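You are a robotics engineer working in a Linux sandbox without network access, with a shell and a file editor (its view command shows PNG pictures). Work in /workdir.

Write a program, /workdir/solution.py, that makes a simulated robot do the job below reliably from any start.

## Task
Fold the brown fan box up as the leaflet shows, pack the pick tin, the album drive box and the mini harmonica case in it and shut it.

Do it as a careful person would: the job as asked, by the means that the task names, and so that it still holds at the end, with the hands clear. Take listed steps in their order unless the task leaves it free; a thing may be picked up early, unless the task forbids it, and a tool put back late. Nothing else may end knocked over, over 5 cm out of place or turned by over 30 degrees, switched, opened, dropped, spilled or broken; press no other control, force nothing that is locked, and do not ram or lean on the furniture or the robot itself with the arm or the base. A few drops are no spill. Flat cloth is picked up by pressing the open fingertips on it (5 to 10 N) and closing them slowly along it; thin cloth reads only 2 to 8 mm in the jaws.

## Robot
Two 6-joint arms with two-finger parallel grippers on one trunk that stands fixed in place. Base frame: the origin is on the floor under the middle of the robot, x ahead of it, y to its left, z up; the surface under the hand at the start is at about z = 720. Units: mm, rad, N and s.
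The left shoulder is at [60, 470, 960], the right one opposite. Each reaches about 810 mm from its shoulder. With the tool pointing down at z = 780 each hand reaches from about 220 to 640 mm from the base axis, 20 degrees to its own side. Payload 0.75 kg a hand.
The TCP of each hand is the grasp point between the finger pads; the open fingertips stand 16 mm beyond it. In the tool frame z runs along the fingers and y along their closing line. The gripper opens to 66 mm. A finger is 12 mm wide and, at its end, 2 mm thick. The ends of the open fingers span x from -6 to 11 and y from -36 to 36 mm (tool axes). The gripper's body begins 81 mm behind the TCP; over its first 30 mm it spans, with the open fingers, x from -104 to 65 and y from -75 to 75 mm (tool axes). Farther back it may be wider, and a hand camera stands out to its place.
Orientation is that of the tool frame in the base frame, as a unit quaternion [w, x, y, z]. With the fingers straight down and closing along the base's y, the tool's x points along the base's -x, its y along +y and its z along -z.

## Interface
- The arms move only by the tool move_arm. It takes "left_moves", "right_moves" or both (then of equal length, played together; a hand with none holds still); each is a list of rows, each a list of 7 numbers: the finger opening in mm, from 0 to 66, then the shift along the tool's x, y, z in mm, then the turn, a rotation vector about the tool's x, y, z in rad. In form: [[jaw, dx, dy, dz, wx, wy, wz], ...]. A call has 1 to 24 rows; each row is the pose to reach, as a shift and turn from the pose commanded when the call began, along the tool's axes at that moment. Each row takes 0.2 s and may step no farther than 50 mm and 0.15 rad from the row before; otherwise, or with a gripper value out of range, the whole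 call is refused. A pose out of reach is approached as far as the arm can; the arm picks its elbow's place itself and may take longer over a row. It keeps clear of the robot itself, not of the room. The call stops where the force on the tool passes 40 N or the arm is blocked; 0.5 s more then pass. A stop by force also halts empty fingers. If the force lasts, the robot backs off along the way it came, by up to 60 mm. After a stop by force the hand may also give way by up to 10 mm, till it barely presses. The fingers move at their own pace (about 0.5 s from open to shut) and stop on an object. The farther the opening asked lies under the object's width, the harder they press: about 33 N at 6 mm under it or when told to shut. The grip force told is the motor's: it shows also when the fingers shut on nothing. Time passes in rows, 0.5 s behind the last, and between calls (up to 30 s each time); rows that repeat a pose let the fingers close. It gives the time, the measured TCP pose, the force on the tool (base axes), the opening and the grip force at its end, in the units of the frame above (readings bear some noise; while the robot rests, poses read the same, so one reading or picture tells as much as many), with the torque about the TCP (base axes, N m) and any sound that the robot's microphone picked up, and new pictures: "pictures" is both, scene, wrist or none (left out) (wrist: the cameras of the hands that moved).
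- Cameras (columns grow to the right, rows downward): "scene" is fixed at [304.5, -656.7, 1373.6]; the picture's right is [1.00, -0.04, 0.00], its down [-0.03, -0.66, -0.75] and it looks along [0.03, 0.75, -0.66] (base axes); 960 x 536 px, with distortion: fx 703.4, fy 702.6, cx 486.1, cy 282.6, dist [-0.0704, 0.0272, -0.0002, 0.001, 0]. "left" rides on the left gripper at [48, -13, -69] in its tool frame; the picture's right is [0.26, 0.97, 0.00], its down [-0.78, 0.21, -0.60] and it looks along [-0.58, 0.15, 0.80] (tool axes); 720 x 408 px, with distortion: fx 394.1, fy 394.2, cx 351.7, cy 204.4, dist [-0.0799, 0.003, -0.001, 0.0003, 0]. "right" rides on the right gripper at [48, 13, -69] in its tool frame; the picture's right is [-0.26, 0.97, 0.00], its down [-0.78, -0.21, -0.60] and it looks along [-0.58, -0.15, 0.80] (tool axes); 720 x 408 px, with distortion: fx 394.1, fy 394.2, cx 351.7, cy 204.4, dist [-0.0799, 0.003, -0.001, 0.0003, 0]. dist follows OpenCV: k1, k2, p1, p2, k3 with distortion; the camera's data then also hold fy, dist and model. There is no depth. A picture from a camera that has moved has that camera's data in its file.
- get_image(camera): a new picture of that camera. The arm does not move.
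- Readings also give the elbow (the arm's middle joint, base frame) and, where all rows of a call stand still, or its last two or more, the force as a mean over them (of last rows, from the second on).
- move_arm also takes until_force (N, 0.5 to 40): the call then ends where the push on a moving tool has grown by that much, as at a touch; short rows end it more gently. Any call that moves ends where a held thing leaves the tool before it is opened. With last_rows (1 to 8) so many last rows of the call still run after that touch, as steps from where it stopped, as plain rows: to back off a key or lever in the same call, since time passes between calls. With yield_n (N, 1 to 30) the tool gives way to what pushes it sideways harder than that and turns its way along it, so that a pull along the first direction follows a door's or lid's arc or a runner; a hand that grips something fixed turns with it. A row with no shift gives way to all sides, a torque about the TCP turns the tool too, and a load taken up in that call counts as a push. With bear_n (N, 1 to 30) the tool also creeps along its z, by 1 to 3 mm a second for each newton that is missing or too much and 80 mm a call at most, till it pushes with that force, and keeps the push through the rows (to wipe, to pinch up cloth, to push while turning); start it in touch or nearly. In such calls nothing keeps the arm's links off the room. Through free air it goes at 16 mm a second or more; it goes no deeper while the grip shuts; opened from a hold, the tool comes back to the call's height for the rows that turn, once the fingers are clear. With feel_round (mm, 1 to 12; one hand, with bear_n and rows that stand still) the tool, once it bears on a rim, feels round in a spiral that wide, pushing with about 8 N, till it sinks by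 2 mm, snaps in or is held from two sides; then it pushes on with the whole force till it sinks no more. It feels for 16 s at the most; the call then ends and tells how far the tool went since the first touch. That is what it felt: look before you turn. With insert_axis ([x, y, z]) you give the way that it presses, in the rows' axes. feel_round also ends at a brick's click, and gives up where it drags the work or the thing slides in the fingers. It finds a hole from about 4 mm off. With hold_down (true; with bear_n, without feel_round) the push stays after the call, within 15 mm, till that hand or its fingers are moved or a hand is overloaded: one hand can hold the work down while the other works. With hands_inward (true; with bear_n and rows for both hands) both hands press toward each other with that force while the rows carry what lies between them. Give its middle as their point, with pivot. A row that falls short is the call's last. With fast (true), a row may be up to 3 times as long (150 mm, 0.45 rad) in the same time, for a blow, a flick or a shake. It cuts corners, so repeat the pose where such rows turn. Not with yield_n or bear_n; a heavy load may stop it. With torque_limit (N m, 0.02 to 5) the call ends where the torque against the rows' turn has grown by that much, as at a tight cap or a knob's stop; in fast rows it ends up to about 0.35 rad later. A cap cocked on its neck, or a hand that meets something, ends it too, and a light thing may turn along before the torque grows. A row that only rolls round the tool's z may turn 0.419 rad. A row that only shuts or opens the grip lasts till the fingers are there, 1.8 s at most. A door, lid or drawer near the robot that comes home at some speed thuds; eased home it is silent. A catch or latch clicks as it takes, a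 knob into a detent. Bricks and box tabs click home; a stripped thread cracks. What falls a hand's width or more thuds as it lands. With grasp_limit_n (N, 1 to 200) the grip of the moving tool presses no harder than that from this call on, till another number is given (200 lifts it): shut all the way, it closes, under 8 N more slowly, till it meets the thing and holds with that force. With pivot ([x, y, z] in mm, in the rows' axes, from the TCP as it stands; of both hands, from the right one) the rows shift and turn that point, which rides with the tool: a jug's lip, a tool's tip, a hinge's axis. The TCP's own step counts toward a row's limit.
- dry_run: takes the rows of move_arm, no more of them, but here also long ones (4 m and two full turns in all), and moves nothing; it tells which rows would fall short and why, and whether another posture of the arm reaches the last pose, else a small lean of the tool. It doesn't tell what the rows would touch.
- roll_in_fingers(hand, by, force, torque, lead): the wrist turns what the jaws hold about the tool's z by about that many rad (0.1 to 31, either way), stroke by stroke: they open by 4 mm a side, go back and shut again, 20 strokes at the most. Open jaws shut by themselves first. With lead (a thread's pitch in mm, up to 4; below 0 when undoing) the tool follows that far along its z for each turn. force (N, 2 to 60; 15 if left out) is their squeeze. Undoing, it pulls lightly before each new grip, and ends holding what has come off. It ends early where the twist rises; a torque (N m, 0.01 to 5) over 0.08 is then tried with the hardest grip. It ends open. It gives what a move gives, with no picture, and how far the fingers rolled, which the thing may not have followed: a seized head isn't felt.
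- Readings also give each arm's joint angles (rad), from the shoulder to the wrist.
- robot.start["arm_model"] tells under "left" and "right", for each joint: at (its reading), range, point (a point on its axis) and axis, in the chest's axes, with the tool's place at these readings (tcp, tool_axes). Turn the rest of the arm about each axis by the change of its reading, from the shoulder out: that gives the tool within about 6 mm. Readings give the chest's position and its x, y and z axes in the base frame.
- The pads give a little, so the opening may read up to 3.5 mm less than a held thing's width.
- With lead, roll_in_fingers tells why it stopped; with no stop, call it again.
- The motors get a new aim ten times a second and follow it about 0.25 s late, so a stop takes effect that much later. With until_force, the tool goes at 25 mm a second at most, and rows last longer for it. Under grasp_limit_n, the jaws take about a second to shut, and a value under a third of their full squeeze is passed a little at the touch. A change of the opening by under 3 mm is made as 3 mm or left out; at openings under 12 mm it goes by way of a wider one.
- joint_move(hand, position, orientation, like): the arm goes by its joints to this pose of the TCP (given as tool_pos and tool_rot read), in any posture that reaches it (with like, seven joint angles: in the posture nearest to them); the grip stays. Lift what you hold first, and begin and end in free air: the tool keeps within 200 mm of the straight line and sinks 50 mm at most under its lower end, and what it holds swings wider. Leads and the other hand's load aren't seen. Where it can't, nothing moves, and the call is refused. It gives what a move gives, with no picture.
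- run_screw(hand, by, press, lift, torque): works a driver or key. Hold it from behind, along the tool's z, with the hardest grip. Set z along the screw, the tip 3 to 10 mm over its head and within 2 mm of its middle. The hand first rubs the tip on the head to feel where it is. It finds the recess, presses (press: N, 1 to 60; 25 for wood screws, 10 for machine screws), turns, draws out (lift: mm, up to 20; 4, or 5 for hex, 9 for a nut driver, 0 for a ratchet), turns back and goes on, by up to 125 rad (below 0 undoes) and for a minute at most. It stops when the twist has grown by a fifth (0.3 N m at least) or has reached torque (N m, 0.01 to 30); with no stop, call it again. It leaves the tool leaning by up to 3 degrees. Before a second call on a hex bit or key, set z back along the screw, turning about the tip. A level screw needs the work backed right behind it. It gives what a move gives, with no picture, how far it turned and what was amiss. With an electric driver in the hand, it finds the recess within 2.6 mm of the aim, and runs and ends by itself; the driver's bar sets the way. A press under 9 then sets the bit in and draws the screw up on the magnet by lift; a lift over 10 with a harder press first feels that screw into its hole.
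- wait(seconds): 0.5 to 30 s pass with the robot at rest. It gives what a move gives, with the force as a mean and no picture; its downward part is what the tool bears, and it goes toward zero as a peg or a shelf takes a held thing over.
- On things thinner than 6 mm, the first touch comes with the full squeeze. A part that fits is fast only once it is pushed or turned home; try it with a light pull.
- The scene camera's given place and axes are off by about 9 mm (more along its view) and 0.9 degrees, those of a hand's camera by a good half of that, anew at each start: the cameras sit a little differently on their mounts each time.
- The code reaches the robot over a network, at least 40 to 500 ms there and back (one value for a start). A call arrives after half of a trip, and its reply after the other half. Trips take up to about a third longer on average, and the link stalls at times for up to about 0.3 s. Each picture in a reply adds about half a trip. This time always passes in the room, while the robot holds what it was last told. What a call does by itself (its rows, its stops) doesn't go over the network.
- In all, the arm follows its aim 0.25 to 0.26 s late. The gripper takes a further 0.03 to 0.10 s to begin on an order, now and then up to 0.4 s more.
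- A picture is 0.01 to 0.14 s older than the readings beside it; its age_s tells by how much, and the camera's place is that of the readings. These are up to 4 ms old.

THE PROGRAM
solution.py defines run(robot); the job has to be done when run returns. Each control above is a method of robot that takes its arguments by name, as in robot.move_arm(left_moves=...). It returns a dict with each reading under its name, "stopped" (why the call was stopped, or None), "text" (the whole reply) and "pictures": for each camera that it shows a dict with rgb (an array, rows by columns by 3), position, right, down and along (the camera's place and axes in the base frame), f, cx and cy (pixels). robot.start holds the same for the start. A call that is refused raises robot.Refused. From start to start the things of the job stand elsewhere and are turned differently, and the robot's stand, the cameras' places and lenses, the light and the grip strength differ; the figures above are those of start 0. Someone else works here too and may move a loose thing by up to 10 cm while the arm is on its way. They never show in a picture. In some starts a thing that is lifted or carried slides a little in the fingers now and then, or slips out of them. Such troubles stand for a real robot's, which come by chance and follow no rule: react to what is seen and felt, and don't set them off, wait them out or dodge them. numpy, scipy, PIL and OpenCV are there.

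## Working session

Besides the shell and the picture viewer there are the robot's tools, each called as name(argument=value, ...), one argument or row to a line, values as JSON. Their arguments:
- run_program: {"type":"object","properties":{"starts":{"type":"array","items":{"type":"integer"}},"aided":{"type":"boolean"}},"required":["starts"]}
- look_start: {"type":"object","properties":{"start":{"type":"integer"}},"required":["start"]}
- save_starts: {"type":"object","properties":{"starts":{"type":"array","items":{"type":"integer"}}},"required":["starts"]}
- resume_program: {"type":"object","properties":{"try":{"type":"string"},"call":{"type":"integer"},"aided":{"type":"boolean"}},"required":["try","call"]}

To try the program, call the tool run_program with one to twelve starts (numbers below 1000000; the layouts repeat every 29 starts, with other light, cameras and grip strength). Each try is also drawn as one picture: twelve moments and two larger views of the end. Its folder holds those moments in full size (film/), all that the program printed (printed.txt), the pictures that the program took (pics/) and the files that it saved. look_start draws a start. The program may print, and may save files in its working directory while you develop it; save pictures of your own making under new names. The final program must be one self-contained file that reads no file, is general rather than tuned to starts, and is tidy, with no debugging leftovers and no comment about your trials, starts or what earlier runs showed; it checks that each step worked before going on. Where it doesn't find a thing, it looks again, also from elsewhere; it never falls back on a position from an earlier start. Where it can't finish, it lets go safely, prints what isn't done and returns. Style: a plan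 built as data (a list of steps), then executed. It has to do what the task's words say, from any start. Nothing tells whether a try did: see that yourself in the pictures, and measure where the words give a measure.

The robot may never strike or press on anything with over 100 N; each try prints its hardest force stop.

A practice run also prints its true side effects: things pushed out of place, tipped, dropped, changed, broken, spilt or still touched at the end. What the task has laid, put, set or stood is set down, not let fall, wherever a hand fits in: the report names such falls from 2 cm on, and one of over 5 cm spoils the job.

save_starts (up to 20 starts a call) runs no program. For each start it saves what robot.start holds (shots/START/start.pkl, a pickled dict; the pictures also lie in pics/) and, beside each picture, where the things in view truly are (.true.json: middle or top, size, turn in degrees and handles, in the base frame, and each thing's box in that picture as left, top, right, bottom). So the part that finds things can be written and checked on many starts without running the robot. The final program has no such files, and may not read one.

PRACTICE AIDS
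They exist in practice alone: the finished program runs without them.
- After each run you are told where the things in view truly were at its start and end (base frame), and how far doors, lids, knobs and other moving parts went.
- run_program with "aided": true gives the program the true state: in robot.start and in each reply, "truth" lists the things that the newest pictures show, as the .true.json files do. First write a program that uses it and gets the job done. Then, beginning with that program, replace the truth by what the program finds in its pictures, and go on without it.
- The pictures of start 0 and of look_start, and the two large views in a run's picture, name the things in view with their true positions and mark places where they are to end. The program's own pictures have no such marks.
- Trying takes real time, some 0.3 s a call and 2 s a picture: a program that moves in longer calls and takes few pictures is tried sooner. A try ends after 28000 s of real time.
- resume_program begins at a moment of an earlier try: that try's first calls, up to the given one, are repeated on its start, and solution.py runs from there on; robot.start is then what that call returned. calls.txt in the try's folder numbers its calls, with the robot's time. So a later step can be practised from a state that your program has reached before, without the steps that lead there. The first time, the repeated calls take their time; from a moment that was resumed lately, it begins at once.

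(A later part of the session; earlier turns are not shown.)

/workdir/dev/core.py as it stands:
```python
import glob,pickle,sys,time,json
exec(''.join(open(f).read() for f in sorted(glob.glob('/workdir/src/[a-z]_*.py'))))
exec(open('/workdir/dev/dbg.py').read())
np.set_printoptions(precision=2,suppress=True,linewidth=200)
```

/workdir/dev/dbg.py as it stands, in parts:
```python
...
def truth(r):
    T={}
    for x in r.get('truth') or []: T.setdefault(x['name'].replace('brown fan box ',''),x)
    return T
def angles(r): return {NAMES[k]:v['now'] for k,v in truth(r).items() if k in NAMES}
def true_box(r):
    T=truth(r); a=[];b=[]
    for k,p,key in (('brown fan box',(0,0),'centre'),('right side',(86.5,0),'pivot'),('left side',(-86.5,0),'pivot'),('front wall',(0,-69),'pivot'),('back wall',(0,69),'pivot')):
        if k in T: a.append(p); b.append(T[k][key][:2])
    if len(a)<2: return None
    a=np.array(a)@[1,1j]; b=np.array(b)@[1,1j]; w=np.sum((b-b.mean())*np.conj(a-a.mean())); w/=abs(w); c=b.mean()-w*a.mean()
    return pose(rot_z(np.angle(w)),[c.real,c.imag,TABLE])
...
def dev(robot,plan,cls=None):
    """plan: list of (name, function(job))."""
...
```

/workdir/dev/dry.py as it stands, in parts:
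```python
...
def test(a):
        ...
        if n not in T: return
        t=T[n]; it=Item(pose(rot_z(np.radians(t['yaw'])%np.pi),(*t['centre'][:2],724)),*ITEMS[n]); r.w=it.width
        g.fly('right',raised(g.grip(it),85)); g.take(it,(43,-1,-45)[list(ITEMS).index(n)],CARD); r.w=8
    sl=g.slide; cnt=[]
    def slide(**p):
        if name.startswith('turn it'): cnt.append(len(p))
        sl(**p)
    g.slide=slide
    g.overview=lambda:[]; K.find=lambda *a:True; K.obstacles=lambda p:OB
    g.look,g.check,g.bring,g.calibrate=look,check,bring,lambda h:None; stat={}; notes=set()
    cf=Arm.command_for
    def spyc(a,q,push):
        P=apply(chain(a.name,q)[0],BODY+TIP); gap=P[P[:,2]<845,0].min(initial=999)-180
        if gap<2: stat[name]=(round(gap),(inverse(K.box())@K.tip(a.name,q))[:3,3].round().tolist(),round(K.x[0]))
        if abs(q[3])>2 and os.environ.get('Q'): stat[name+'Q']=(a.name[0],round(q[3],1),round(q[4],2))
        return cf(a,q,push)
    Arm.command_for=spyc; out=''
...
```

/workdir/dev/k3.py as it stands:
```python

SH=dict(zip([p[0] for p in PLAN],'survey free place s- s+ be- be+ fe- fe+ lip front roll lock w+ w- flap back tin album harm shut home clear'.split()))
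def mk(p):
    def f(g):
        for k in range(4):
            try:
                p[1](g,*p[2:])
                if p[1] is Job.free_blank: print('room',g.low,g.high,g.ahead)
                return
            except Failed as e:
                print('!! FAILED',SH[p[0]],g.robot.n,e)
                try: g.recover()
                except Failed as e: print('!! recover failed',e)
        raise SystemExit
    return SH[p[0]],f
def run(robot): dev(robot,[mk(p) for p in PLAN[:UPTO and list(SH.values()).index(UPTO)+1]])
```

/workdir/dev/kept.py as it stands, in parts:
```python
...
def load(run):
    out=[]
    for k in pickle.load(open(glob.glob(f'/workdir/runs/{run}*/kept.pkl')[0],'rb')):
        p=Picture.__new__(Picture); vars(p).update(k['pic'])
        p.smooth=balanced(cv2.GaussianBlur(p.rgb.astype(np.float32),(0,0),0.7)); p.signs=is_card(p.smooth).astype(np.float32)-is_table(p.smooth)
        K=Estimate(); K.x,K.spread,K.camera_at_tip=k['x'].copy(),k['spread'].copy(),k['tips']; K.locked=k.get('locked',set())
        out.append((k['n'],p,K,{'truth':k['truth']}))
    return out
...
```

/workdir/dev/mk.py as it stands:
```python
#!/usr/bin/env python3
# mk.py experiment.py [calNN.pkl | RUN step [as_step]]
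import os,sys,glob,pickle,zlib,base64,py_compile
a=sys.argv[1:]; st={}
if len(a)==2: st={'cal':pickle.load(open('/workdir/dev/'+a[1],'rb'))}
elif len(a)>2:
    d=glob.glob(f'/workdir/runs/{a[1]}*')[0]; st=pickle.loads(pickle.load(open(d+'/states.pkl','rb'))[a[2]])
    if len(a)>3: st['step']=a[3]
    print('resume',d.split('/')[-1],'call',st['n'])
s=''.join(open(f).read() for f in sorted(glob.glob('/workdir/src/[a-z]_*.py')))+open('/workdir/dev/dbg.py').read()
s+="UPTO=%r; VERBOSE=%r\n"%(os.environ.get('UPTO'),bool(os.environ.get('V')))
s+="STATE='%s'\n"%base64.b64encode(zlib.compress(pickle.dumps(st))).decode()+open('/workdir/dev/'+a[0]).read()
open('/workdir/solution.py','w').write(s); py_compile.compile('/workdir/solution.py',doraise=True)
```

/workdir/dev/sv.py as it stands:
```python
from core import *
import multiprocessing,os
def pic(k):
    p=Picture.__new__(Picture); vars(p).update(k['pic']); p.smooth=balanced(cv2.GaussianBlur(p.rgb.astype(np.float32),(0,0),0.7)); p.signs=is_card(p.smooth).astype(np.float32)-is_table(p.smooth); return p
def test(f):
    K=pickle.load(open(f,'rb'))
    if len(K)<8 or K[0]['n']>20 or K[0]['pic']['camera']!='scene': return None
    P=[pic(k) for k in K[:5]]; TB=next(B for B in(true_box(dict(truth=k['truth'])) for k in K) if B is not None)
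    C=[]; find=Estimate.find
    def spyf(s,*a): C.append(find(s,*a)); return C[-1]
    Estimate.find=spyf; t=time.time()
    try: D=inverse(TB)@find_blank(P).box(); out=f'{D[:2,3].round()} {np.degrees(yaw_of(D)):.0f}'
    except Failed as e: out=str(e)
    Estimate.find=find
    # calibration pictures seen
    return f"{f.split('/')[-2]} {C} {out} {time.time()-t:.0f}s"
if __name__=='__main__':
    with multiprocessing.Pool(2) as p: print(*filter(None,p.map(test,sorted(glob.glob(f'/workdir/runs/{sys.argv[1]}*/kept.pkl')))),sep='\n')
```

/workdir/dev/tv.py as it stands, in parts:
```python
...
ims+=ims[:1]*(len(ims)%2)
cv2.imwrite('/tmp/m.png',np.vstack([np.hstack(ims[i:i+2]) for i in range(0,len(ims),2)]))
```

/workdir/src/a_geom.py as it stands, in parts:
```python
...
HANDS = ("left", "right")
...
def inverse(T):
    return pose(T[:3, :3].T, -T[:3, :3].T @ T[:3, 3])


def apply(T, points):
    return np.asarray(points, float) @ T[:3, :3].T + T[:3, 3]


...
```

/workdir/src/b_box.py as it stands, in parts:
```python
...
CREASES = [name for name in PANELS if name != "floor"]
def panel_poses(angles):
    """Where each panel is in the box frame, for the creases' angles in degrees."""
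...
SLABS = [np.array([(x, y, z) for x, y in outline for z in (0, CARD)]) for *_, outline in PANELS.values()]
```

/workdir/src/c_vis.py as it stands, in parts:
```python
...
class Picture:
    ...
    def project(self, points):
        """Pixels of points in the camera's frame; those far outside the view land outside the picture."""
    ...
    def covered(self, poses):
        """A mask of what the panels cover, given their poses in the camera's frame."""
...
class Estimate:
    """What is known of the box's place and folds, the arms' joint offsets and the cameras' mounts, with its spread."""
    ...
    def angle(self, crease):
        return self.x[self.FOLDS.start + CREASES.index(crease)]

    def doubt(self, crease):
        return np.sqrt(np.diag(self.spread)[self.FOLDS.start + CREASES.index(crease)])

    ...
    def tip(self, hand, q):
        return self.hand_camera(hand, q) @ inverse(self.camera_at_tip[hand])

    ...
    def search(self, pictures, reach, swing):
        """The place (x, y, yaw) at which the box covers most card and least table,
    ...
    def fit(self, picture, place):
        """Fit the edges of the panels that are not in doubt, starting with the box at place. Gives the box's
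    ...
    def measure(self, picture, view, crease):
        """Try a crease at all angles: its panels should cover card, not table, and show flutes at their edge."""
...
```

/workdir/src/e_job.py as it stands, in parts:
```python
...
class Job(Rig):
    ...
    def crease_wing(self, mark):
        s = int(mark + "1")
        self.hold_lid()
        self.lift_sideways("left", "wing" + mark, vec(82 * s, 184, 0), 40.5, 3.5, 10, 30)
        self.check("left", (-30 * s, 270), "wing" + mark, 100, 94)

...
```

```bash
cd /workdir/dev && cat > ms.py <<'E'
from core import *
from sv import pic
# ms.py RUN call crease : picture with the model drawn, and the rating over angles
run,n,cr=sys.argv[1],int(sys.argv[2]),sys.argv[3]; out=[]
for k in pickle.load(open(f'/workdir/runs/{run}/kept.pkl','rb')):
    if not n-8<=k['n']<=n or k['pic']['camera']=='scene': continue
    K=Estimate(); K.x,K.spread,K.camera_at_tip,K.locked=k['x'].copy(),k['spread'].copy(),k['tips'],k['locked']; p=pic(k)
    view=K.fit(p,K.search([p],30,0)); im=p.rgb.copy()
    if view is not None:
        i=CREASES.index(cr); f=K.x[K.FOLDS].copy(); R=[]
        for f[i] in range(0,141,10): R.append(np.vdot(p.covered(view@panel_poses(f)),p.signs-0.05)*(view[2,3]/p.focal[0])**2/60)
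        print(k['n'],K.angle(cr).round(),K.doubt(cr).round(),(np.array(R)-max(R)).round(1)); K.measure(p,view,cr); print('->',K.angle(cr),K.doubt(cr).round(),angles(k).get(cr))
        for T,s in zip(view@panel_poses(K.x[K.FOLDS]),SLABS): cv2.polylines(im,[p.project(apply(T,s[1::2])).round().astype(np.int32)],True,(255,0,0),1)
    out.append(im)
cv2.imwrite('/tmp/m.png',np.hstack(out)[...,::-1])
E
rm -f /tmp/m.png; python ms.py 086_start13 364 wing-
```

```text
362 100.0 25.0 [  0.   -3.   -5.3  -6.6  -6.8  -6.1  -4.5  -2.   -3.   -7.3 -12.9 -18.8 -24.5 -24.5 -24.5]
-> 73.5 22.0 0.4
364 74.0 22.0 [  0.   -3.3  -5.7  -6.7  -6.3  -4.8  -2.   -3.2  -8.1 -15.2 -23.3 -32.  -36.3 -36.3 -36.4]
-> 73.5 22.0 0.4
```

View /tmp/m.png

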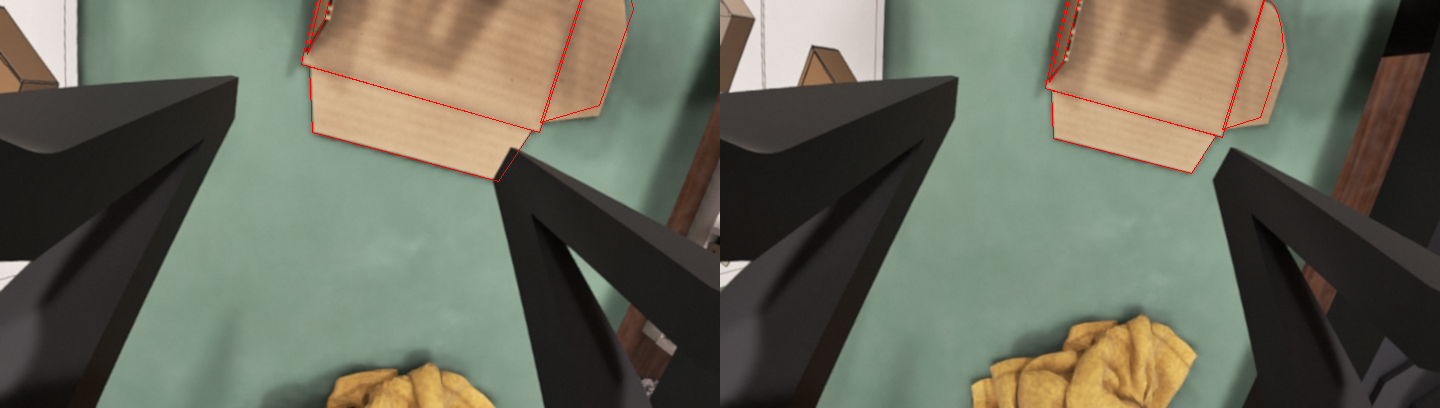

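```bash
cd /workdir && cat > dev/k4.py <<'E'

class J(Job):
    def work(self,hand,ways,*a,**k):
        if len(ways)==13:
            for i in (0,2,3,4,5,6,7,9,11):
                j={0:2,7:9,9:11,11:13}.get(i,i+1); Job.work(self,hand,ways[i:j]); T=true_box(self.reply); an=angles(self.reply)
                print('   ',i,[round(an.get(n,-99),1) for n in('wing-','lid','back','back ear-')],truth(self.reply).get('brown fan box',{}).get('tilt'),[(inverse(T)@self.tip(h))[:3,3].round(1) for h in HANDS] if T is not None else '')
            raise SystemExit
        Job.work(self,hand,ways,*a,**k)
def f(g):
    g.robot.quiet=False; g.crease_wing('-')
def run(robot): dev(robot,[('w-',f)],J)
E
V=1 python dev/mk.py k4.py 086_start13 w-
```

```text
resume 086_start13 call 339
```

resume_program(
  try="086_start13",
  call=339,
  aided=true,
)

```text
start 13: the program ran to its end; ended at 746 s after 12 calls; force stops 0; side effects: fan box lid is still touched; fan box left back ear is still touched; picture: runs/087_start13/film.png
truly, at the start (base frame, mm): brown fan box middle [396.0, 299.0, 722.0], turned 179.0 degrees; pick tin middle [416.0, -125.0, 732.0], turned -74.0 degrees; brown fan box inside top [396.0, 297.0, 723.0], turned 179.0 degrees; album drive box middle [486.0, -99.0, 733.0], turned -69.0 degrees; mini harmonica case middle [551.0, -75.0, 734.0], turned -65.0 degrees; brown fan box back wall middle [395.0, 205.0, 722.0], turned to 0.2 degrees (shut 90.0, open 0.0); brown fan box right back ear middle [285.0, 208.0, 722.0], turned to 0.2 degrees (shut 90.0, open 0.0); brown fan box lid middle [394.0, 117.0, 721.0], turned to 0.0 degrees (shut 90.0, open 0.0); brown fan box right side middle [286.0, 300.0, 722.0], turned to -0.0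 degrees (shut 90.0, open 0.0); brown fan box right lid wing middle [294.0, 116.0, 722.0], turned to 0.0 degrees (shut 90.0, open 0.0); brown fan box left back ear middle [505.0, 204.0, 722.0], turned to 0.2 degrees (shut 90.0, open 0.0); brown fan box left lid wing middle [494.0, 113.0, 721.0], turned to 0.0 degrees (shut 90.0, open 0.0); brown fan box left side middle [507.0, 297.0, 722.0], turned to -0.0 degrees (shut 90.0, open 0.0); brown fan box front wall middle [398.0, 392.0, 722.0], turned to 0.3 degrees (shut 90.0, open 0.0); brown fan box lid flap middle [392.0, 34.0, 721.0], turned to 0.0 degrees (shut 90.0, open 0.0); brown fan box right front ear middle [287.0, 395.0, 722.0], turned to -0.0 degrees (shut 90.0, open 0.0)
truly, at the end (base frame, mm): brown fan box middle [388.0, 26.0, 722.0], turned -3.0 degrees; album drive box middle [486.0, -103.0, 733.0], turned -69.0 degrees; mini harmonica case middle [552.0, -78.0, 734.0], turned -65.0 degrees; brown fan box back wall middle [393.0, 119.0, 721.0], turned to -0.1 degrees (shut 90.0, open 0.0); brown fan box left lid wing middle [298.0, 215.0, 722.0], turned to 0.3 degrees (shut 90.0, open 0.0); brown fan box left back ear middle [332.0, 91.0, 745.0], turned to 98.0 degrees (shut 90.0, open 0.0); brown fan box lid middle [397.0, 207.0, 721.0], turned to 0.1 degrees (shut 90.0, open 0.0); brown fan box lid flap middle [401.0, 291.0, 722.0], turned to 0.3 degrees (shut 90.0, open 0.0); brown fan box right back ear middle [451.0, 91.0, 745.0], turned to 84.7 degrees (shut 90.0, open 0.0); brown fan box right lid wing middle [475.0, 206.0, 739.0], turned to 103.3 degrees (shut 90.0, open 0.0); brown fan box left side middle [302.0, 30.0, 746.0], turned to 90.5 degrees (shut 90.0, open 0.0); brown fan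 box right side middle [474.0, 22.0, 746.0], turned to 91.5 degrees (shut 90.0, open 0.0); brown fan box inner wall middle [385.0, -36.0, 746.0], turned to 91.7 degrees (shut 90.0, open 0.0); brown fan box front wall middle [385.0, -43.0, 746.0], turned to 89.4 degrees (shut 90.0, open 0.0); merchandise tray middle [484.0, -104.0, 725.0], turned -70.0 degrees; tour t-shirt middle [370.0, 578.0, 749.0], its own corners (two of the hem, then the upper outer ends) [[357.0, 478.0, 722.0], [350.0, 581.0, 722.0], [477.0, 581.0, 721.0], [295.0, 521.0, 721.0]], the middle of its top edge [441.0, 667.0, 726.0], 18% lying open
truly, parts that move: brown fan box back wall turns from 90 (shut) to 0 (open) degrees: 0.2 at the start, -0.7 to 0.2 on the way, -0.1 at the end; brown fan box right back ear turns from 90 (shut) to 0 (open) degrees: 0.2 at the start, -78.2 to 152.8 on the way, 84.7 at the end; brown fan box lid turns from 90 (shut) to 0 (open) degrees: 0 at the start, -0.2 to 0.2 on the way, 0.1 at the end; brown fan box right side turns from 90 (shut) to 0 (open) degrees: -0 at the start, -0 to 160.8 on the way, 91.5 at the end; brown fan box right lid wing turns from 90 (shut) to 0 (open) degrees: 0 at the start, 0 to 172 on the way, 103.3 at the end; brown fan box left back ear turns from 90 (shut) to 0 (open) degrees: 0.2 at the start, -78.8 to 159.6 on the way, 98 at the end; brown fan box left lid wing turns from 90 (shut) to 0 (open) degrees: 0 at the start, 0 to 10 on the way, 0.3 at the end; brown fan box left side turns from 90 (shut) to 0 (open) degrees: -0 at the start, -0 to 161 on the way, 90.5 at the end
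== w- @ 339
341 l [-94 181   5] e[ 0  2 -1] F[-4  8 20] w66 |  
342 l [-89 183   4] e[ 0  4 -2] F[-14   0  13] w66 | be-=96 
343 l [-89 183   4] e[ 0  4 -2] F[-14   1  15] w66 |  
    0 [0.3, 0.1, -0.1, 96.0] 0 [array([-89.3, 185.7,   3.7]), array([-28.1, 131.4,   1.4])]
344 l [-89 184   4] e[ 1  4 -3] F[-8 -3 -6] w66 |  
    2 [0.5, 0.1, -0.1, 96.5] 0 [array([-89.7, 185. ,   4.3]), array([-28.3, 131.1,   2. ])]
345 l [-89 184   5] e[ 1  4 -4] F[-8 -4 -7] w66 | w-=2 
    3 [2.0, 0.1, -0.1, 96.6] 0 [array([-89.6, 184.8,   5.1]), array([-28., 131.,   2.])]
346 l [-87 184   7] e[ 2  5 -4] F[-6 -4 -8] w66 | w-=4 
    4 [3.8, 0.2, -0.1, 96.8] 0 [array([-87.9, 185.6,   7.1]), array([-27.9, 131.7,   2. ])]
347 l [-88 184   9] e[ 1  5 -4] F[-7 -4 -8] w66 | w-=6 
    5 [6.5, 0.2, -0.1, 96.9] 0 [array([-89.1, 185. ,   8.8]), array([-28.1, 131.3,   2. ])]
348 l [-86 185  11] e[ 2  6 -4] F[-6 -4 -8] w66 | w-=10 be-=97 alb->[  95 -127   13] y-70 box[-5 -4] -2 
    6 [10.0, 0.2, -0.1, 97.2] 0 [array([-89.1, 185.5,  11.2]), array([-28.6, 131.4,   2. ])]
349 l [-65 195  22] e[21 15  1] F[ 0  1 -4] w66 | w-=0 pic->[  35 -154   12] y-74 min->[167 -96  14] y-65 box[-9 -4] -4 
    7 [0.2, 0.1, -0.1, 98.0] 0 [array([-70.3, 194.4,  21.7]), array([-28.4, 131.4,   2. ])]
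350 l [-59 195  28] e[23 16  0] F[-1  0 -5] w66 |  box[-10  -4] -4 
    9 [0.3, 0.1, -0.1, 98.0] 0 [array([-63.4, 195.8,  27.8]), array([-27.7, 131.5,   2. ])]
351 l [-54 194  34] e[23 15  0] F[-1 -1 -4] w66 |  box[-10  -4] -4 
    11 [0.3, 0.1, -0.1, 98.0] 0 [array([-58.2, 195. ,  34.2]), array([-28.1, 131.5,   1.9])]
!! gave up
s-=90 fe-=90 be-=97 s+=92 fe+=90 be+=85 inner=91 top=88 front=90 w+=103 w-=0
```

```bash
cd /workdir && sed -i 's/vec(82 \* s, 184, 0), 40.5, 3.5, 10, 30)/vec(82 * s, 177 + 7 * s, 0), 40.5, 3.5, 10, 30)/' src/e_job.py && grep -n "177 + 7" src/e_job.py && python dev/mk.py k3.py && cd dev && sed -i 's/g.overview=lambda:\[\]; K.find=lambda \*a:True/g.overview=lambda:[]; K.find=lambda *a:5/' dry.py && OMP_NUM_THREADS=1 python dry.py 2 2>&1 | cut -c1-250
```

```text
595:        self.lift_sideways("left", "wing" + mark, vec(82 * s, 177 + 7 * s, 0), 40.5, 3.5, 10, 30)
27/1 low -93 {'pack the pick tin': (1, [-75.0, -143.0, 38.0], 351)} 
```

run_program(
  starts=[22,71,58,59,60,61,63,64,65,68,69,70],
  aided=true,
)

```text
start 22: the program ran to its end; ended at 902 s after 425 calls; force stops 0; side effects: none; picture: runs/088_start22/film.png
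truly, at the start (base frame, mm): brown fan box middle [386.0, 259.0, 721.0], turned -157.0 degrees; pick tin middle [325.0, -160.0, 732.0], turned -89.0 degrees; brown fan box inside top [387.0, 257.0, 723.0], turned -157.0 degrees; album drive box middle [399.0, -153.0, 733.0], turned -84.0 degrees; mini harmonica case middle [468.0, -146.0, 734.0], turned -80.0 degrees; brown fan box left side middle [488.0, 302.0, 721.0], turned to 0.0 degrees (shut 90.0, open 0.0); brown fan box left front ear middle [450.0, 389.0, 721.0], turned to -0.0 degrees (shut 90.0, open 0.0); brown fan box front wall middle [349.0, 344.0, 721.0], turned to -0.0 degrees (shut 90.0, open 0.0); brown fan box left back ear middle [524.0, 217.0, 721.0], turned to 0.0 degrees (shut 90.0, open 0.0); merchandise tray middle [397.0, -153.0, 725.0], turned -84.0 degrees; brown fan box inner wall middle [328.0, 394.0, 721.0], turned to 0.0 degrees (shut 90.0, open 0.0); brown fan box back wall middle [423.0, 173.0, 721.0], turned to -0.0 degrees (shut 90.0, open 0.0); brown fan box right lid wing middle [367.0, 50.0, 721.0], turned to 0.0 degrees (shut 90.0, open 0.0); tour t-shirt middle [370.0, 562.0, 757.0], its own corners (two of the hem, then the upper outer ends) [[360.0, 478.0, 722.0], [343.0, 570.0, 722.0], [471.0, 579.0, 721.0], [295.0, 505.0, 721.0]], the middle of its top edge [439.0, 650.0, 727.0], 17% lying open; brown fan box lid flap middle [491.0, 15.0, 721.0], turned to 0.0 degrees (shut 90.0, open 0.0); brown fan box left lid wing middle [551.0, 129.0, 721.0], turned to 0.0 degrees (shut 90.0, open 0.0)
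truly, at the end (base frame, mm): brown fan box middle [356.0, -23.0, 721.0], turned -1.0 degrees; brown fan box inside top [356.0, -21.0, 723.0], turned -1.0 degrees; folded tour t-shirt middle [431.0, -341.0, 772.0], turned -90.0 degrees; folded tour t-shirt middle [427.0, -339.0, 751.0], turned -89.0 degrees; tour t-shirt middle [370.0, 562.0, 757.0], its own corners (two of the hem, then the upper outer ends) [[360.0, 478.0, 722.0], [343.0, 570.0, 722.0], [471.0, 579.0, 721.0], [295.0, 505.0, 721.0]], the middle of its top edge [439.0, 650.0, 727.0], 17% lying open; folded tour t-shirt middle [427.0, -345.0, 730.0], turned -91.0 degrees; merchandise tray middle [397.0, -154.0, 725.0], turned -85.0 degrees; brown fan box wall top middle [355.0, -89.0, 770.0], turned to 86.0 degrees (shut 90.0, open 0.0); brown fan box front wall middle [355.0, -92.0, 746.0], turned to 89.4 degrees (shut 90.0, open 0.0)
truly, parts that move: brown fan box left side turns from 90 (shut) to 0 (open) degrees: 0 at the start, 0 to 161.1 on the way, 90.4 at the end; brown fan box left front ear turns from 90 (shut) to 0 (open) degrees: -0 at the start, -78.9 to 165.3 on the way, 89.6 at the end; brown fan box front wall turns from 90 (shut) to 0 (open) degrees: -0 at the start, -0.2 to 90.5 on the way, 89.4 at the end; brown fan box left back ear turns from 90 (shut) to 0 (open) degrees: 0 at the start, -78.9 to 161.2 on the way, 89.5 at the end; brown fan box inner wall turns from 90 (shut) to 0 (open) degrees: 0 at the start, 0 to 109.7 on the way, 93.1 at the end; brown fan box back wall turns from 90 (shut) to 0 (open) degrees: -0 at the start, -0.8 to 90.5 on the way, 87.6 at the end; brown fan box right lid wing turns from 90 (shut) to 0 (open) degrees: 0 at the start, -0.1 to 172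 on the way, 102.8 at the end; brown fan box lid flap turns from 90 (shut) to 0 (open) degrees: 0 at the start, 0 to 124.9 on the way, 84.9 at the end
room -93.0 450.0 585.0
== end @ 425
s-=90 fe-=90 be-=90 s+=91 fe+=90 be+=89 inner=94 top=86 front=90 w+=103 w-=103 flap=85 lid=95 back=86

start 71: the program ran to its end; ended at 677 s after 344 calls; force stops 0; side effects: none; picture: runs/088_start71/film.png
truly, at the start (base frame, mm): brown fan box middle [396.0, 299.0, 722.0], turned 179.0 degrees; pick tin middle [416.0, -125.0, 732.0], turned -74.0 degrees; brown fan box inside top [396.0, 297.0, 723.0], turned 179.0 degrees; album drive box middle [486.0, -99.0, 733.0], turned -69.0 degrees; mini harmonica case middle [551.0, -75.0, 734.0], turned -65.0 degrees; brown fan box front wall middle [398.0, 392.0, 722.0], turned to 0.3 degrees (shut 90.0, open 0.0); brown fan box wall top middle [398.0, 419.0, 723.0], turned to -0.0 degrees (shut 90.0, open 0.0); brown fan box inner wall middle [399.0, 446.0, 723.0], turned to -0.0 degrees (shut 90.0, open 0.0); brown fan box left front ear middle [508.0, 392.0, 722.0], turned to -0.0 degrees (shut 90.0, open 0.0); brown fan box left side middle [507.0, 297.0, 722.0], turned to -0.0 degrees (shut 90.0, open 0.0); brown fan box lid flap middle [392.0, 34.0, 721.0], turned to 0.0 degrees (shut 90.0, open 0.0); brown fan box right front ear middle [287.0, 395.0, 722.0], turned to -0.0 degrees (shut 90.0, open 0.0); tour t-shirt middle [370.0, 562.0, 757.0], its own corners (two of the hem, then the upper outer ends) [[360.0, 478.0, 722.0], [343.0, 570.0, 722.0], [471.0, 579.0, 721.0], [295.0, 505.0, 721.0]], the middle of its top edge [439.0, 650.0, 727.0], 17% lying open; brown fan box right side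 middle [286.0, 300.0, 722.0], turned to -0.0 degrees (shut 90.0, open 0.0); brown fan box back wall middle [395.0, 205.0, 722.0], turned to 0.2 degrees (shut 90.0, open 0.0); merchandise tray middle [484.0, -100.0, 725.0], turned -70.0 degrees
truly, at the end (base frame, mm): brown fan box middle [404.0, 150.0, 721.0], turned -4.0 degrees; pick tin middle [416.0, -125.0, 732.0], turned -74.0 degrees; brown fan box inside top [404.0, 151.0, 723.0], turned -4.0 degrees; album drive box middle [486.0, -99.0, 733.0], turned -69.0 degrees; mini harmonica case middle [551.0, -75.0, 734.0], turned -65.0 degrees; brown fan box left side middle [319.0, 156.0, 746.0], turned to 95.0 degrees (shut 90.0, open 0.0); brown fan box right side middle [514.0, 141.0, 722.0], turned to 0.1 degrees (shut 90.0, open 0.0); brown fan box back wall middle [410.0, 243.0, 721.0], turned to 0.0 degrees (shut 90.0, open 0.0); brown fan box front wall middle [397.0, 56.0, 722.0], turned to 0.2 degrees (shut 90.0, open 0.0); brown fan box left back ear middle [307.0, 242.0, 747.0], turned to -44.6 degrees (shut 90.0, open 0.0); brown fan box left front ear middle [293.0, 71.0, 747.0], turned to -44.5 degrees (shut 90.0, open 0.0); brown fan box right back ear middle [521.0, 234.0, 722.0], turned to 0.4 degrees (shut 90.0, open 0.0); brown fan box wall top middle [395.0, 29.0, 722.0], turned to 0.4 degrees (shut 90.0, open 0.0); brown fan box right front ear middle [507.0, 47.0, 722.0], turned to 0.2 degrees (shut 90.0, open 0.0); brown fan box inner wall middle [393.0, 2.0, 722.0], turned to 0.5 degrees (shut 90.0, open 0.0); brown fan box lid middle [417.0, 330.0, 721.0], turned to -0.0 degrees (shut 90.0, open 0.0)
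truly, parts that move: brown fan box front wall turns from 90 (shut) to 0 (open) degrees: 0.3 at the start, -0.1 to 0.5 on the way, 0.2 at the end; brown fan box wall top turns from 90 (shut) to 0 (open) degrees: -0 at the start, -0.6 to 0.7 on the way, 0.4 at the end; brown fan box inner wall turns from 90 (shut) to 0 (open) degrees: -0 at the start, -0.4 to 0.9 on the way, 0.5 at the end; brown fan box left front ear turns from 90 (shut) to 0 (open) degrees: -0 at the start, -78.9 to 0.3 on the way, -44.5 at the end; brown fan box left side turns from 90 (shut) to 0 (open) degrees: -0 at the start, -0 to 161 on the way, 95 at the end; brown fan box lid flap turns from 90 (shut) to 0 (open) degrees: 0 at the start, 0 to 0.9 on the way, 0.6 at the end; brown fan box right front ear turns from 90 (shut) to 0 (open) degrees: -0 at the start, -0 to 0.2 on the way, 0.2 at the end; brown fan box right side turns from 90 (shut) to 0 (open) degrees: -0 at the start, -0.1 to 0.4 on the way, 0.1 at the end
room -36.0 459.0 603.0
!! FAILED place 70 the arm was stopped: out of reach
!! FAILED s- 123 the arm was stopped: out of reach
!! FAILED s+ 205 the side+ stands at 2 degrees
!! FAILED s+ 249 the side+ stands at 2 degrees
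!! FAILED s+ 293 the side+ stands at -0 degrees
!! FAILED s+ 337 the side+ stands at -0 degrees
!! gave up
lid=0 s-=96 fe-=-45 be-=-45

start 58: the program ran to its end; ended at 962 s after 432 calls; force stops 1, the hardest at 40 N; side effects: none; picture: runs/088_start58/film.png
truly, at the start (base frame, mm): brown fan box middle [345.0, 195.0, 721.0], turned 152.0 degrees; pick tin middle [312.0, -200.0, 732.0], turned -94.0 degrees; brown fan box inside top [344.0, 193.0, 723.0], turned 152.0 degrees; album drive box middle [386.0, -200.0, 733.0], turned -90.0 degrees; mini harmonica case middle [456.0, -200.0, 734.0], turned -86.0 degrees; merchandise tray middle [384.0, -200.0, 725.0], turned -90.0 degrees; brown fan box back wall middle [301.0, 113.0, 721.0], turned to -0.0 degrees (shut 90.0, open 0.0); folded tour t-shirt middle [431.0, -391.0, 772.0], turned -90.0 degrees; brown fan box left back ear middle [398.0, 61.0, 721.0], turned to 0.0 degrees (shut 90.0, open 0.0); brown fan box left side middle [443.0, 143.0, 721.0], turned to -0.0 degrees (shut 90.0, open 0.0); folded tour t-shirt middle [427.0, -389.0, 751.0], turned -89.0 degrees; brown fan box lid middle [259.0, 35.0, 721.0], turned to -0.0 degrees (shut 90.0, open 0.0); brown fan box right side middle [248.0, 247.0, 721.0], turned to 0.0 degrees (shut 90.0, open 0.0); brown fan box left lid wing middle [346.0, -15.0, 721.0], turned to 0.0 degrees (shut 90.0, open 0.0); brown fan box front wall middle [389.0, 277.0, 721.0], turned to -0.0 degrees (shut 90.0, open 0.0); folded tour t-shirt middle [427.0, -395.0, 730.0], turned -91.0 degrees
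truly, at the end (base frame, mm): folded tour t-shirt middle [431.0, -391.0, 772.0], turned -90.0 degrees; tour t-shirt middle [370.0, 512.0, 757.0], its own corners (two of the hem, then the upper outer ends) [[360.0, 428.0, 722.0], [343.0, 520.0, 722.0], [471.0, 529.0, 721.0], [295.0, 455.0, 721.0]], the middle of its top edge [439.0, 600.0, 727.0], 17% lying open; folded tour t-shirt middle [427.0, -395.0, 730.0], turned -91.0 degrees; merchandise tray middle [384.0, -200.0, 725.0], turned -90.0 degrees; brown fan box wall top middle [359.0, -104.0, 770.0], turned to 85.5 degrees (shut 90.0, open 0.0); brown fan box front wall middle [359.0, -107.0, 746.0], turned to 89.4 degrees (shut 90.0, open 0.0); brown fan box inner wall middle [359.0, -100.0, 746.0], turned to 93.6 degrees (shut 90.0, open 0.0); brown fan box lid flap middle [359.0, -96.0, 744.0], turned to 84.8 degrees (shut 90.0, open 0.0)
truly, parts that move: brown fan box back wall turns from 90 (shut) to 0 (open) degrees: -0 at the start, -0.8 to 90.5 on the way, 87.6 at the end; brown fan box left back ear turns from 90 (shut) to 0 (open) degrees: 0 at the start, -78.1 to 161.1 on the way, 89.4 at the end; brown fan box left side turns from 90 (shut) to 0 (open) degrees: -0 at the start, -0 to 160.7 on the way, 89.9 at the end; brown fan box lid turns from 90 (shut) to 0 (open) degrees: -0 at the start, -0.4 to 94.9 on the way, 94.9 at the end; brown fan box right side turns from 90 (shut) to 0 (open) degrees: 0 at the start, 0 to 160.4 on the way, 89.9 at the end; brown fan box left lid wing turns from 90 (shut) to 0 (open) degrees: 0 at the start, -0.1 to 172 on the way, 102.9 at the end; brown fan box front wall turns from 90 (shut) to 0 (open) degrees: -0 at the start, -0.2 to 90.4 on the way, 89.4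 at the end; brown fan box right front ear turns from 90 (shut) to 0 (open) degrees: -0 at the start, -77.2 to 153.6 on the way, 89.6 at the end
room -147.0 402.0 603.0
97 l [-105    8    5] e[-3  0  0] F[0 0 1] w66 |  stopped in row 7 (left hand): the force on the tool passed its limit at 40 N (the readings are from after the stop); the
!! FAILED s- 97 the arm was stopped: stopped in row 7 (left hand): the force on the tool passed its limit at 40 N (the readings are from after the stop); the commanded po
== end @ 432
s-=90 fe-=90 be-=89 s+=90 fe+=89 be+=90 inner=94 top=86 front=90 w+=104 w-=104 flap=85 lid=95 back=87

start 59: the program ran to its end; ended at 805 s after 406 calls; force stops 0; side effects: none; picture: runs/088_start59/film.png
truly, at the start (base frame, mm): brown fan box middle [326.0, 45.0, 721.0], turned -152.0 degrees; pick tin middle [307.0, -354.0, 732.0], turned -93.0 degrees; brown fan box inside top [327.0, 44.0, 723.0], turned -152.0 degrees; album drive box middle [381.0, -351.0, 733.0], turned -88.0 degrees; mini harmonica case middle [451.0, -349.0, 734.0], turned -84.0 degrees; folded tour t-shirt middle [431.0, -541.0, 772.0], turned -90.0 degrees; brown fan box right side middle [228.0, -7.0, 721.0], turned to 0.0 degrees (shut 90.0, open 0.0); folded tour t-shirt middle [427.0, -539.0, 751.0], turned -89.0 degrees; brown fan box right back ear middle [272.0, -89.0, 721.0], turned to 0.0 degrees (shut 90.0, open 0.0); brown fan box back wall middle [370.0, -37.0, 721.0], turned to -0.0 degrees (shut 90.0, open 0.0); merchandise tray middle [379.0, -352.0, 725.0], turned -88.0 degrees; brown fan box right front ear middle [183.0, 76.0, 721.0], turned to -0.0 degrees (shut 90.0, open 0.0); brown fan box front wall middle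 [282.0, 127.0, 721.0], turned to -0.0 degrees (shut 90.0, open 0.0); folded tour t-shirt middle [427.0, -545.0, 730.0], turned -91.0 degrees; brown fan box wall top middle [269.0, 151.0, 721.0], turned to -0.0 degrees (shut 90.0, open 0.0); brown fan box right lid wing middle [325.0, -165.0, 721.0], turned to 0.0 degrees (shut 90.0, open 0.0)
truly, at the end (base frame, mm): tour t-shirt middle [370.0, 362.0, 757.0], its own corners (two of the hem, then the upper outer ends) [[360.0, 278.0, 722.0], [343.0, 370.0, 722.0], [471.0, 379.0, 721.0], [295.0, 305.0, 721.0]], the middle of its top edge [439.0, 450.0, 727.0], 17% lying open; folded tour t-shirt middle [431.0, -541.0, 772.0], turned -90.0 degrees; folded tour t-shirt middle [427.0, -539.0, 751.0], turned -89.0 degrees; merchandise tray middle [379.0, -352.0, 725.0], turned -88.0 degrees; folded tour t-shirt middle [427.0, -545.0, 730.0], turned -91.0 degrees; brown fan box wall top middle [358.0, -155.0, 770.0], turned to 86.1 degrees (shut 90.0, open 0.0); brown fan box lid flap middle [357.0, -147.0, 751.0], turned to 86.4 degrees (shut 90.0, open 0.0); brown fan box lid middle [356.0, -82.0, 770.0], turned to 92.3 degrees (shut 90.0, open 0.0)
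truly, parts that move: brown fan box right side turns from 90 (shut) to 0 (open) degrees: 0 at the start, 0 to 160.9 on the way, 90 at the end; brown fan box right back ear turns from 90 (shut) to 0 (open) degrees: 0 at the start, -78.5 to 155.1 on the way, 89.4 at the end; brown fan box back wall turns from 90 (shut) to 0 (open) degrees: -0 at the start, -0.9 to 90.6 on the way, 87.4 at the end; brown fan box right front ear turns from 90 (shut) to 0 (open) degrees: -0 at the start, -78.6 to 155.4 on the way, 89.6 at the end; brown fan box front wall turns from 90 (shut) to 0 (open) degrees: -0 at the start, -0.1 to 90.5 on the way, 89.5 at the end; brown fan box wall top turns from 90 (shut) to 0 (open) degrees: -0 at the start, -0.6 to 98.7 on the way, 86.1 at the end; brown fan box right lid wing turns from 90 (shut) to 0 (open) degrees: 0 at the start, -0.1 to 172 on the way, 102.6 at the end; brown fan box left front ear turns from 90 (shut) to 0 (open) degrees: -0 at the start, -78.9 to 160.7 on the way, 89.6 at the end
room -294.0 255.0 573.0
230 r [ -1 -60   7] e[-1  2 -1] F[1 1 0] w20 | inner=100 top=72 stopped in row 4 (right hand): the held thing left the tool; the commanded pose is now the measured one
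== end @ 406
s-=92 be-=89 fe-=90 s+=90 be+=90 fe+=89 inner=94 top=85 front=90 w+=103 w-=103 flap=86 lid=92 back=87

start 60: the program ran to its end; ended at 938 s after 478 calls; force stops 3, the hardest at 40 N; side effects: none; picture: runs/088_start60/film.png
truly, at the start (base frame, mm): brown fan box middle [401.0, 246.0, 721.0], turned 165.0 degrees; pick tin middle [342.0, -114.0, 732.0], turned -105.0 degrees; brown fan box inside top [400.0, 244.0, 723.0], turned 165.0 degrees; album drive box middle [415.0, -127.0, 733.0], turned -100.0 degrees; mini harmonica case middle [484.0, -140.0, 734.0], turned -96.0 degrees; brown fan box back wall middle [377.0, 155.0, 721.0], turned to -0.0 degrees (shut 90.0, open 0.0); brown fan box right back ear middle [270.0, 184.0, 721.0], turned to 0.0 degrees (shut 90.0, open 0.0); brown fan box right side middle [294.0, 274.0, 721.0], turned to 0.0 degrees (shut 90.0, open 0.0); brown fan box lid middle [354.0, 70.0, 721.0], turned to -0.0 degrees (shut 90.0, open 0.0); brown fan box left back ear middle [483.0, 128.0, 721.0], turned to 0.0 degrees (shut 90.0, open 0.0); brown fan box left side middle [508.0, 217.0, 721.0], turned to 0.0 degrees (shut 90.0, open 0.0); brown fan box right lid wing middle [257.0, 93.0, 721.0], turned to 0.0 degrees (shut 90.0, open 0.0); brown fan box front wall middle [425.0, 336.0, 721.0], turned to -0.0 degrees (shut 90.0, open 0.0); merchandise tray middle [413.0, -127.0, 725.0], turned -100.0 degrees; brown fan box left lid wing middle [450.0, 42.0, 721.0], turned to 0.0 degrees (shut 90.0, open 0.0); brown fan box right front ear middle [318.0, 366.0, 721.0], turned to -0.0 degrees (shut 90.0, open 0.0)
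truly, at the end (base frame, mm): brown fan box middle [383.0, -5.0, 727.0], turned -7.0 degrees; pick tin middle [431.0, -4.0, 736.0], turned -98.0 degrees; brown fan box inside top [383.0, -3.0, 728.0], turned -7.0 degrees; album drive box middle [385.0, 0.0, 737.0], turned -95.0 degrees; mini harmonica case middle [340.0, 8.0, 738.0], turned -98.0 degrees; brown fan box lid flap middle [396.0, 101.0, 895.0], turned to 43.7 degrees (shut 90.0, open 0.0); brown fan box lid middle [397.0, 106.0, 816.0], turned to 44.3 degrees (shut 90.0, open 0.0); brown fan box left lid wing middle [318.0, 99.0, 821.0], turned to 103.1 degrees (shut 90.0, open 0.0); brown fan box right lid wing middle [472.0, 80.0, 821.0], turned to 103.1 degrees (shut 90.0, open 0.0); brown fan box wall top middle [375.0, -67.0, 780.0], turned to 83.7 degrees (shut 90.0, open 0.0); brown fan box left back ear middle [333.0, 70.0, 745.0], turned to 88.6 degrees (shut 90.0, open 0.0); brown fan box left side middle [298.0, 7.0, 751.0], turned to 91.6 degrees (shut 90.0, open 0.0); brown fan box back wall middle [394.0, 82.0, 737.0], turned to 44.2 degrees (shut 90.0, open 0.0); brown fan box right back ear middle [450.0, 55.0, 745.0], turned to 88.1 degrees (shut 90.0, open 0.0); brown fan box inner wall middle [376.0, -65.0, 756.0], turned to 95.4 degrees (shut 90.0, open 0.0); brown fan box front wall middle [375.0, -72.0, 756.0], turned to 89.4 degrees (shut 90.0, open 0.0)
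truly, parts that move: brown fan box back wall turns from 90 (shut) to 0 (open) degrees: -0 at the start, -0.7 to 90.6 on the way, 44.2 at the end; brown fan box right back ear turns from 90 (shut) to 0 (open) degrees: 0 at the start, -78.6 to 154.8 on the way, 88.1 at the end; brown fan box right side turns from 90 (shut) to 0 (open) degrees: 0 at the start, 0 to 160.8 on the way, 91.6 at the end; brown fan box lid turns from 90 (shut) to 0 (open) degrees: -0 at the start, -0.1 to 79.4 on the way, 44.3 at the end; brown fan box left back ear turns from 90 (shut) to 0 (open) degrees: 0 at the start, -78.9 to 159.3 on the way, 88.6 at the end; brown fan box left side turns from 90 (shut) to 0 (open) degrees: 0 at the start, 0 to 161.1 on the way, 91.6 at the end; brown fan box right lid wing turns from 90 (shut) to 0 (open) degrees: 0 at the start, 0 to 172 on the way, 103.1 at the end; brown fan box front wall turns from 90 (shut) to 0 (open) degrees: -0 at the start, -0.2 to 90.4 on the way, 89.4 at the end
room -57.0 450.0 573.0
224 r [ -4 -59   4] e[-4  4 -3] F[0 2 0] w20 | inner=91 top=76 stopped in row 4 (right hand): the held thing left the tool; the commanded pose is now the measured one
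!! FAILED shut 406 the lid stands at 8 degrees
427 l [ 17  12 129] e[17 16 44] F[ 3 -2 -1] w0 | lid=61 w-=108 w+=108 pic->[47  8 11] y-91 alb->[ 1  5 12] y-88 min->[-44   8  13] y-91 box[25 -7] -1 stopped in row 4 (le
!! FAILED shut 427 the arm was stopped: stopped in row 4 (left hand): the force on the tool passed its limit at 40 N (the readings are from after the stop); the commanded
449 l [ 19  13 129] e[19 17 44] F[ 4 -3  0] w0 | lid=61 w-=106 w+=106 pic->[47  7 11] y-93 alb->[ 3  4 12] y-90 min->[-44   7  13] y-93 box[29 -8] -2 stopped in row 4 (le
!! FAILED shut 449 the arm was stopped: stopped in row 4 (left hand): the force on the tool passed its limit at 40 N (the readings are from after the stop); the commanded
471 l [ 23  12 126] e[23 16 41] F[ 5 -3 -1] w0 | w-=106 w+=106 pic->[48  7 11] y-95 alb->[ 2  5 12] y-91 min->[-43   8  13] y-95 box[ 33 -11] -3 stopped in row 4 (left ha
!! FAILED shut 471 the arm was stopped: stopped in row 4 (left hand): the force on the tool passed its limit at 40 N (the readings are from after the stop); the commanded
!! gave up
s-=92 fe-=90 be-=89 s+=92 fe+=90 be+=88 inner=95 top=84 front=90 w+=103 w-=103 flap=44 lid=44 back=44

start 61: the program ran to its end; ended at 955 s after 462 calls; force stops 0; side effects: none; picture: runs/088_start61/film.png
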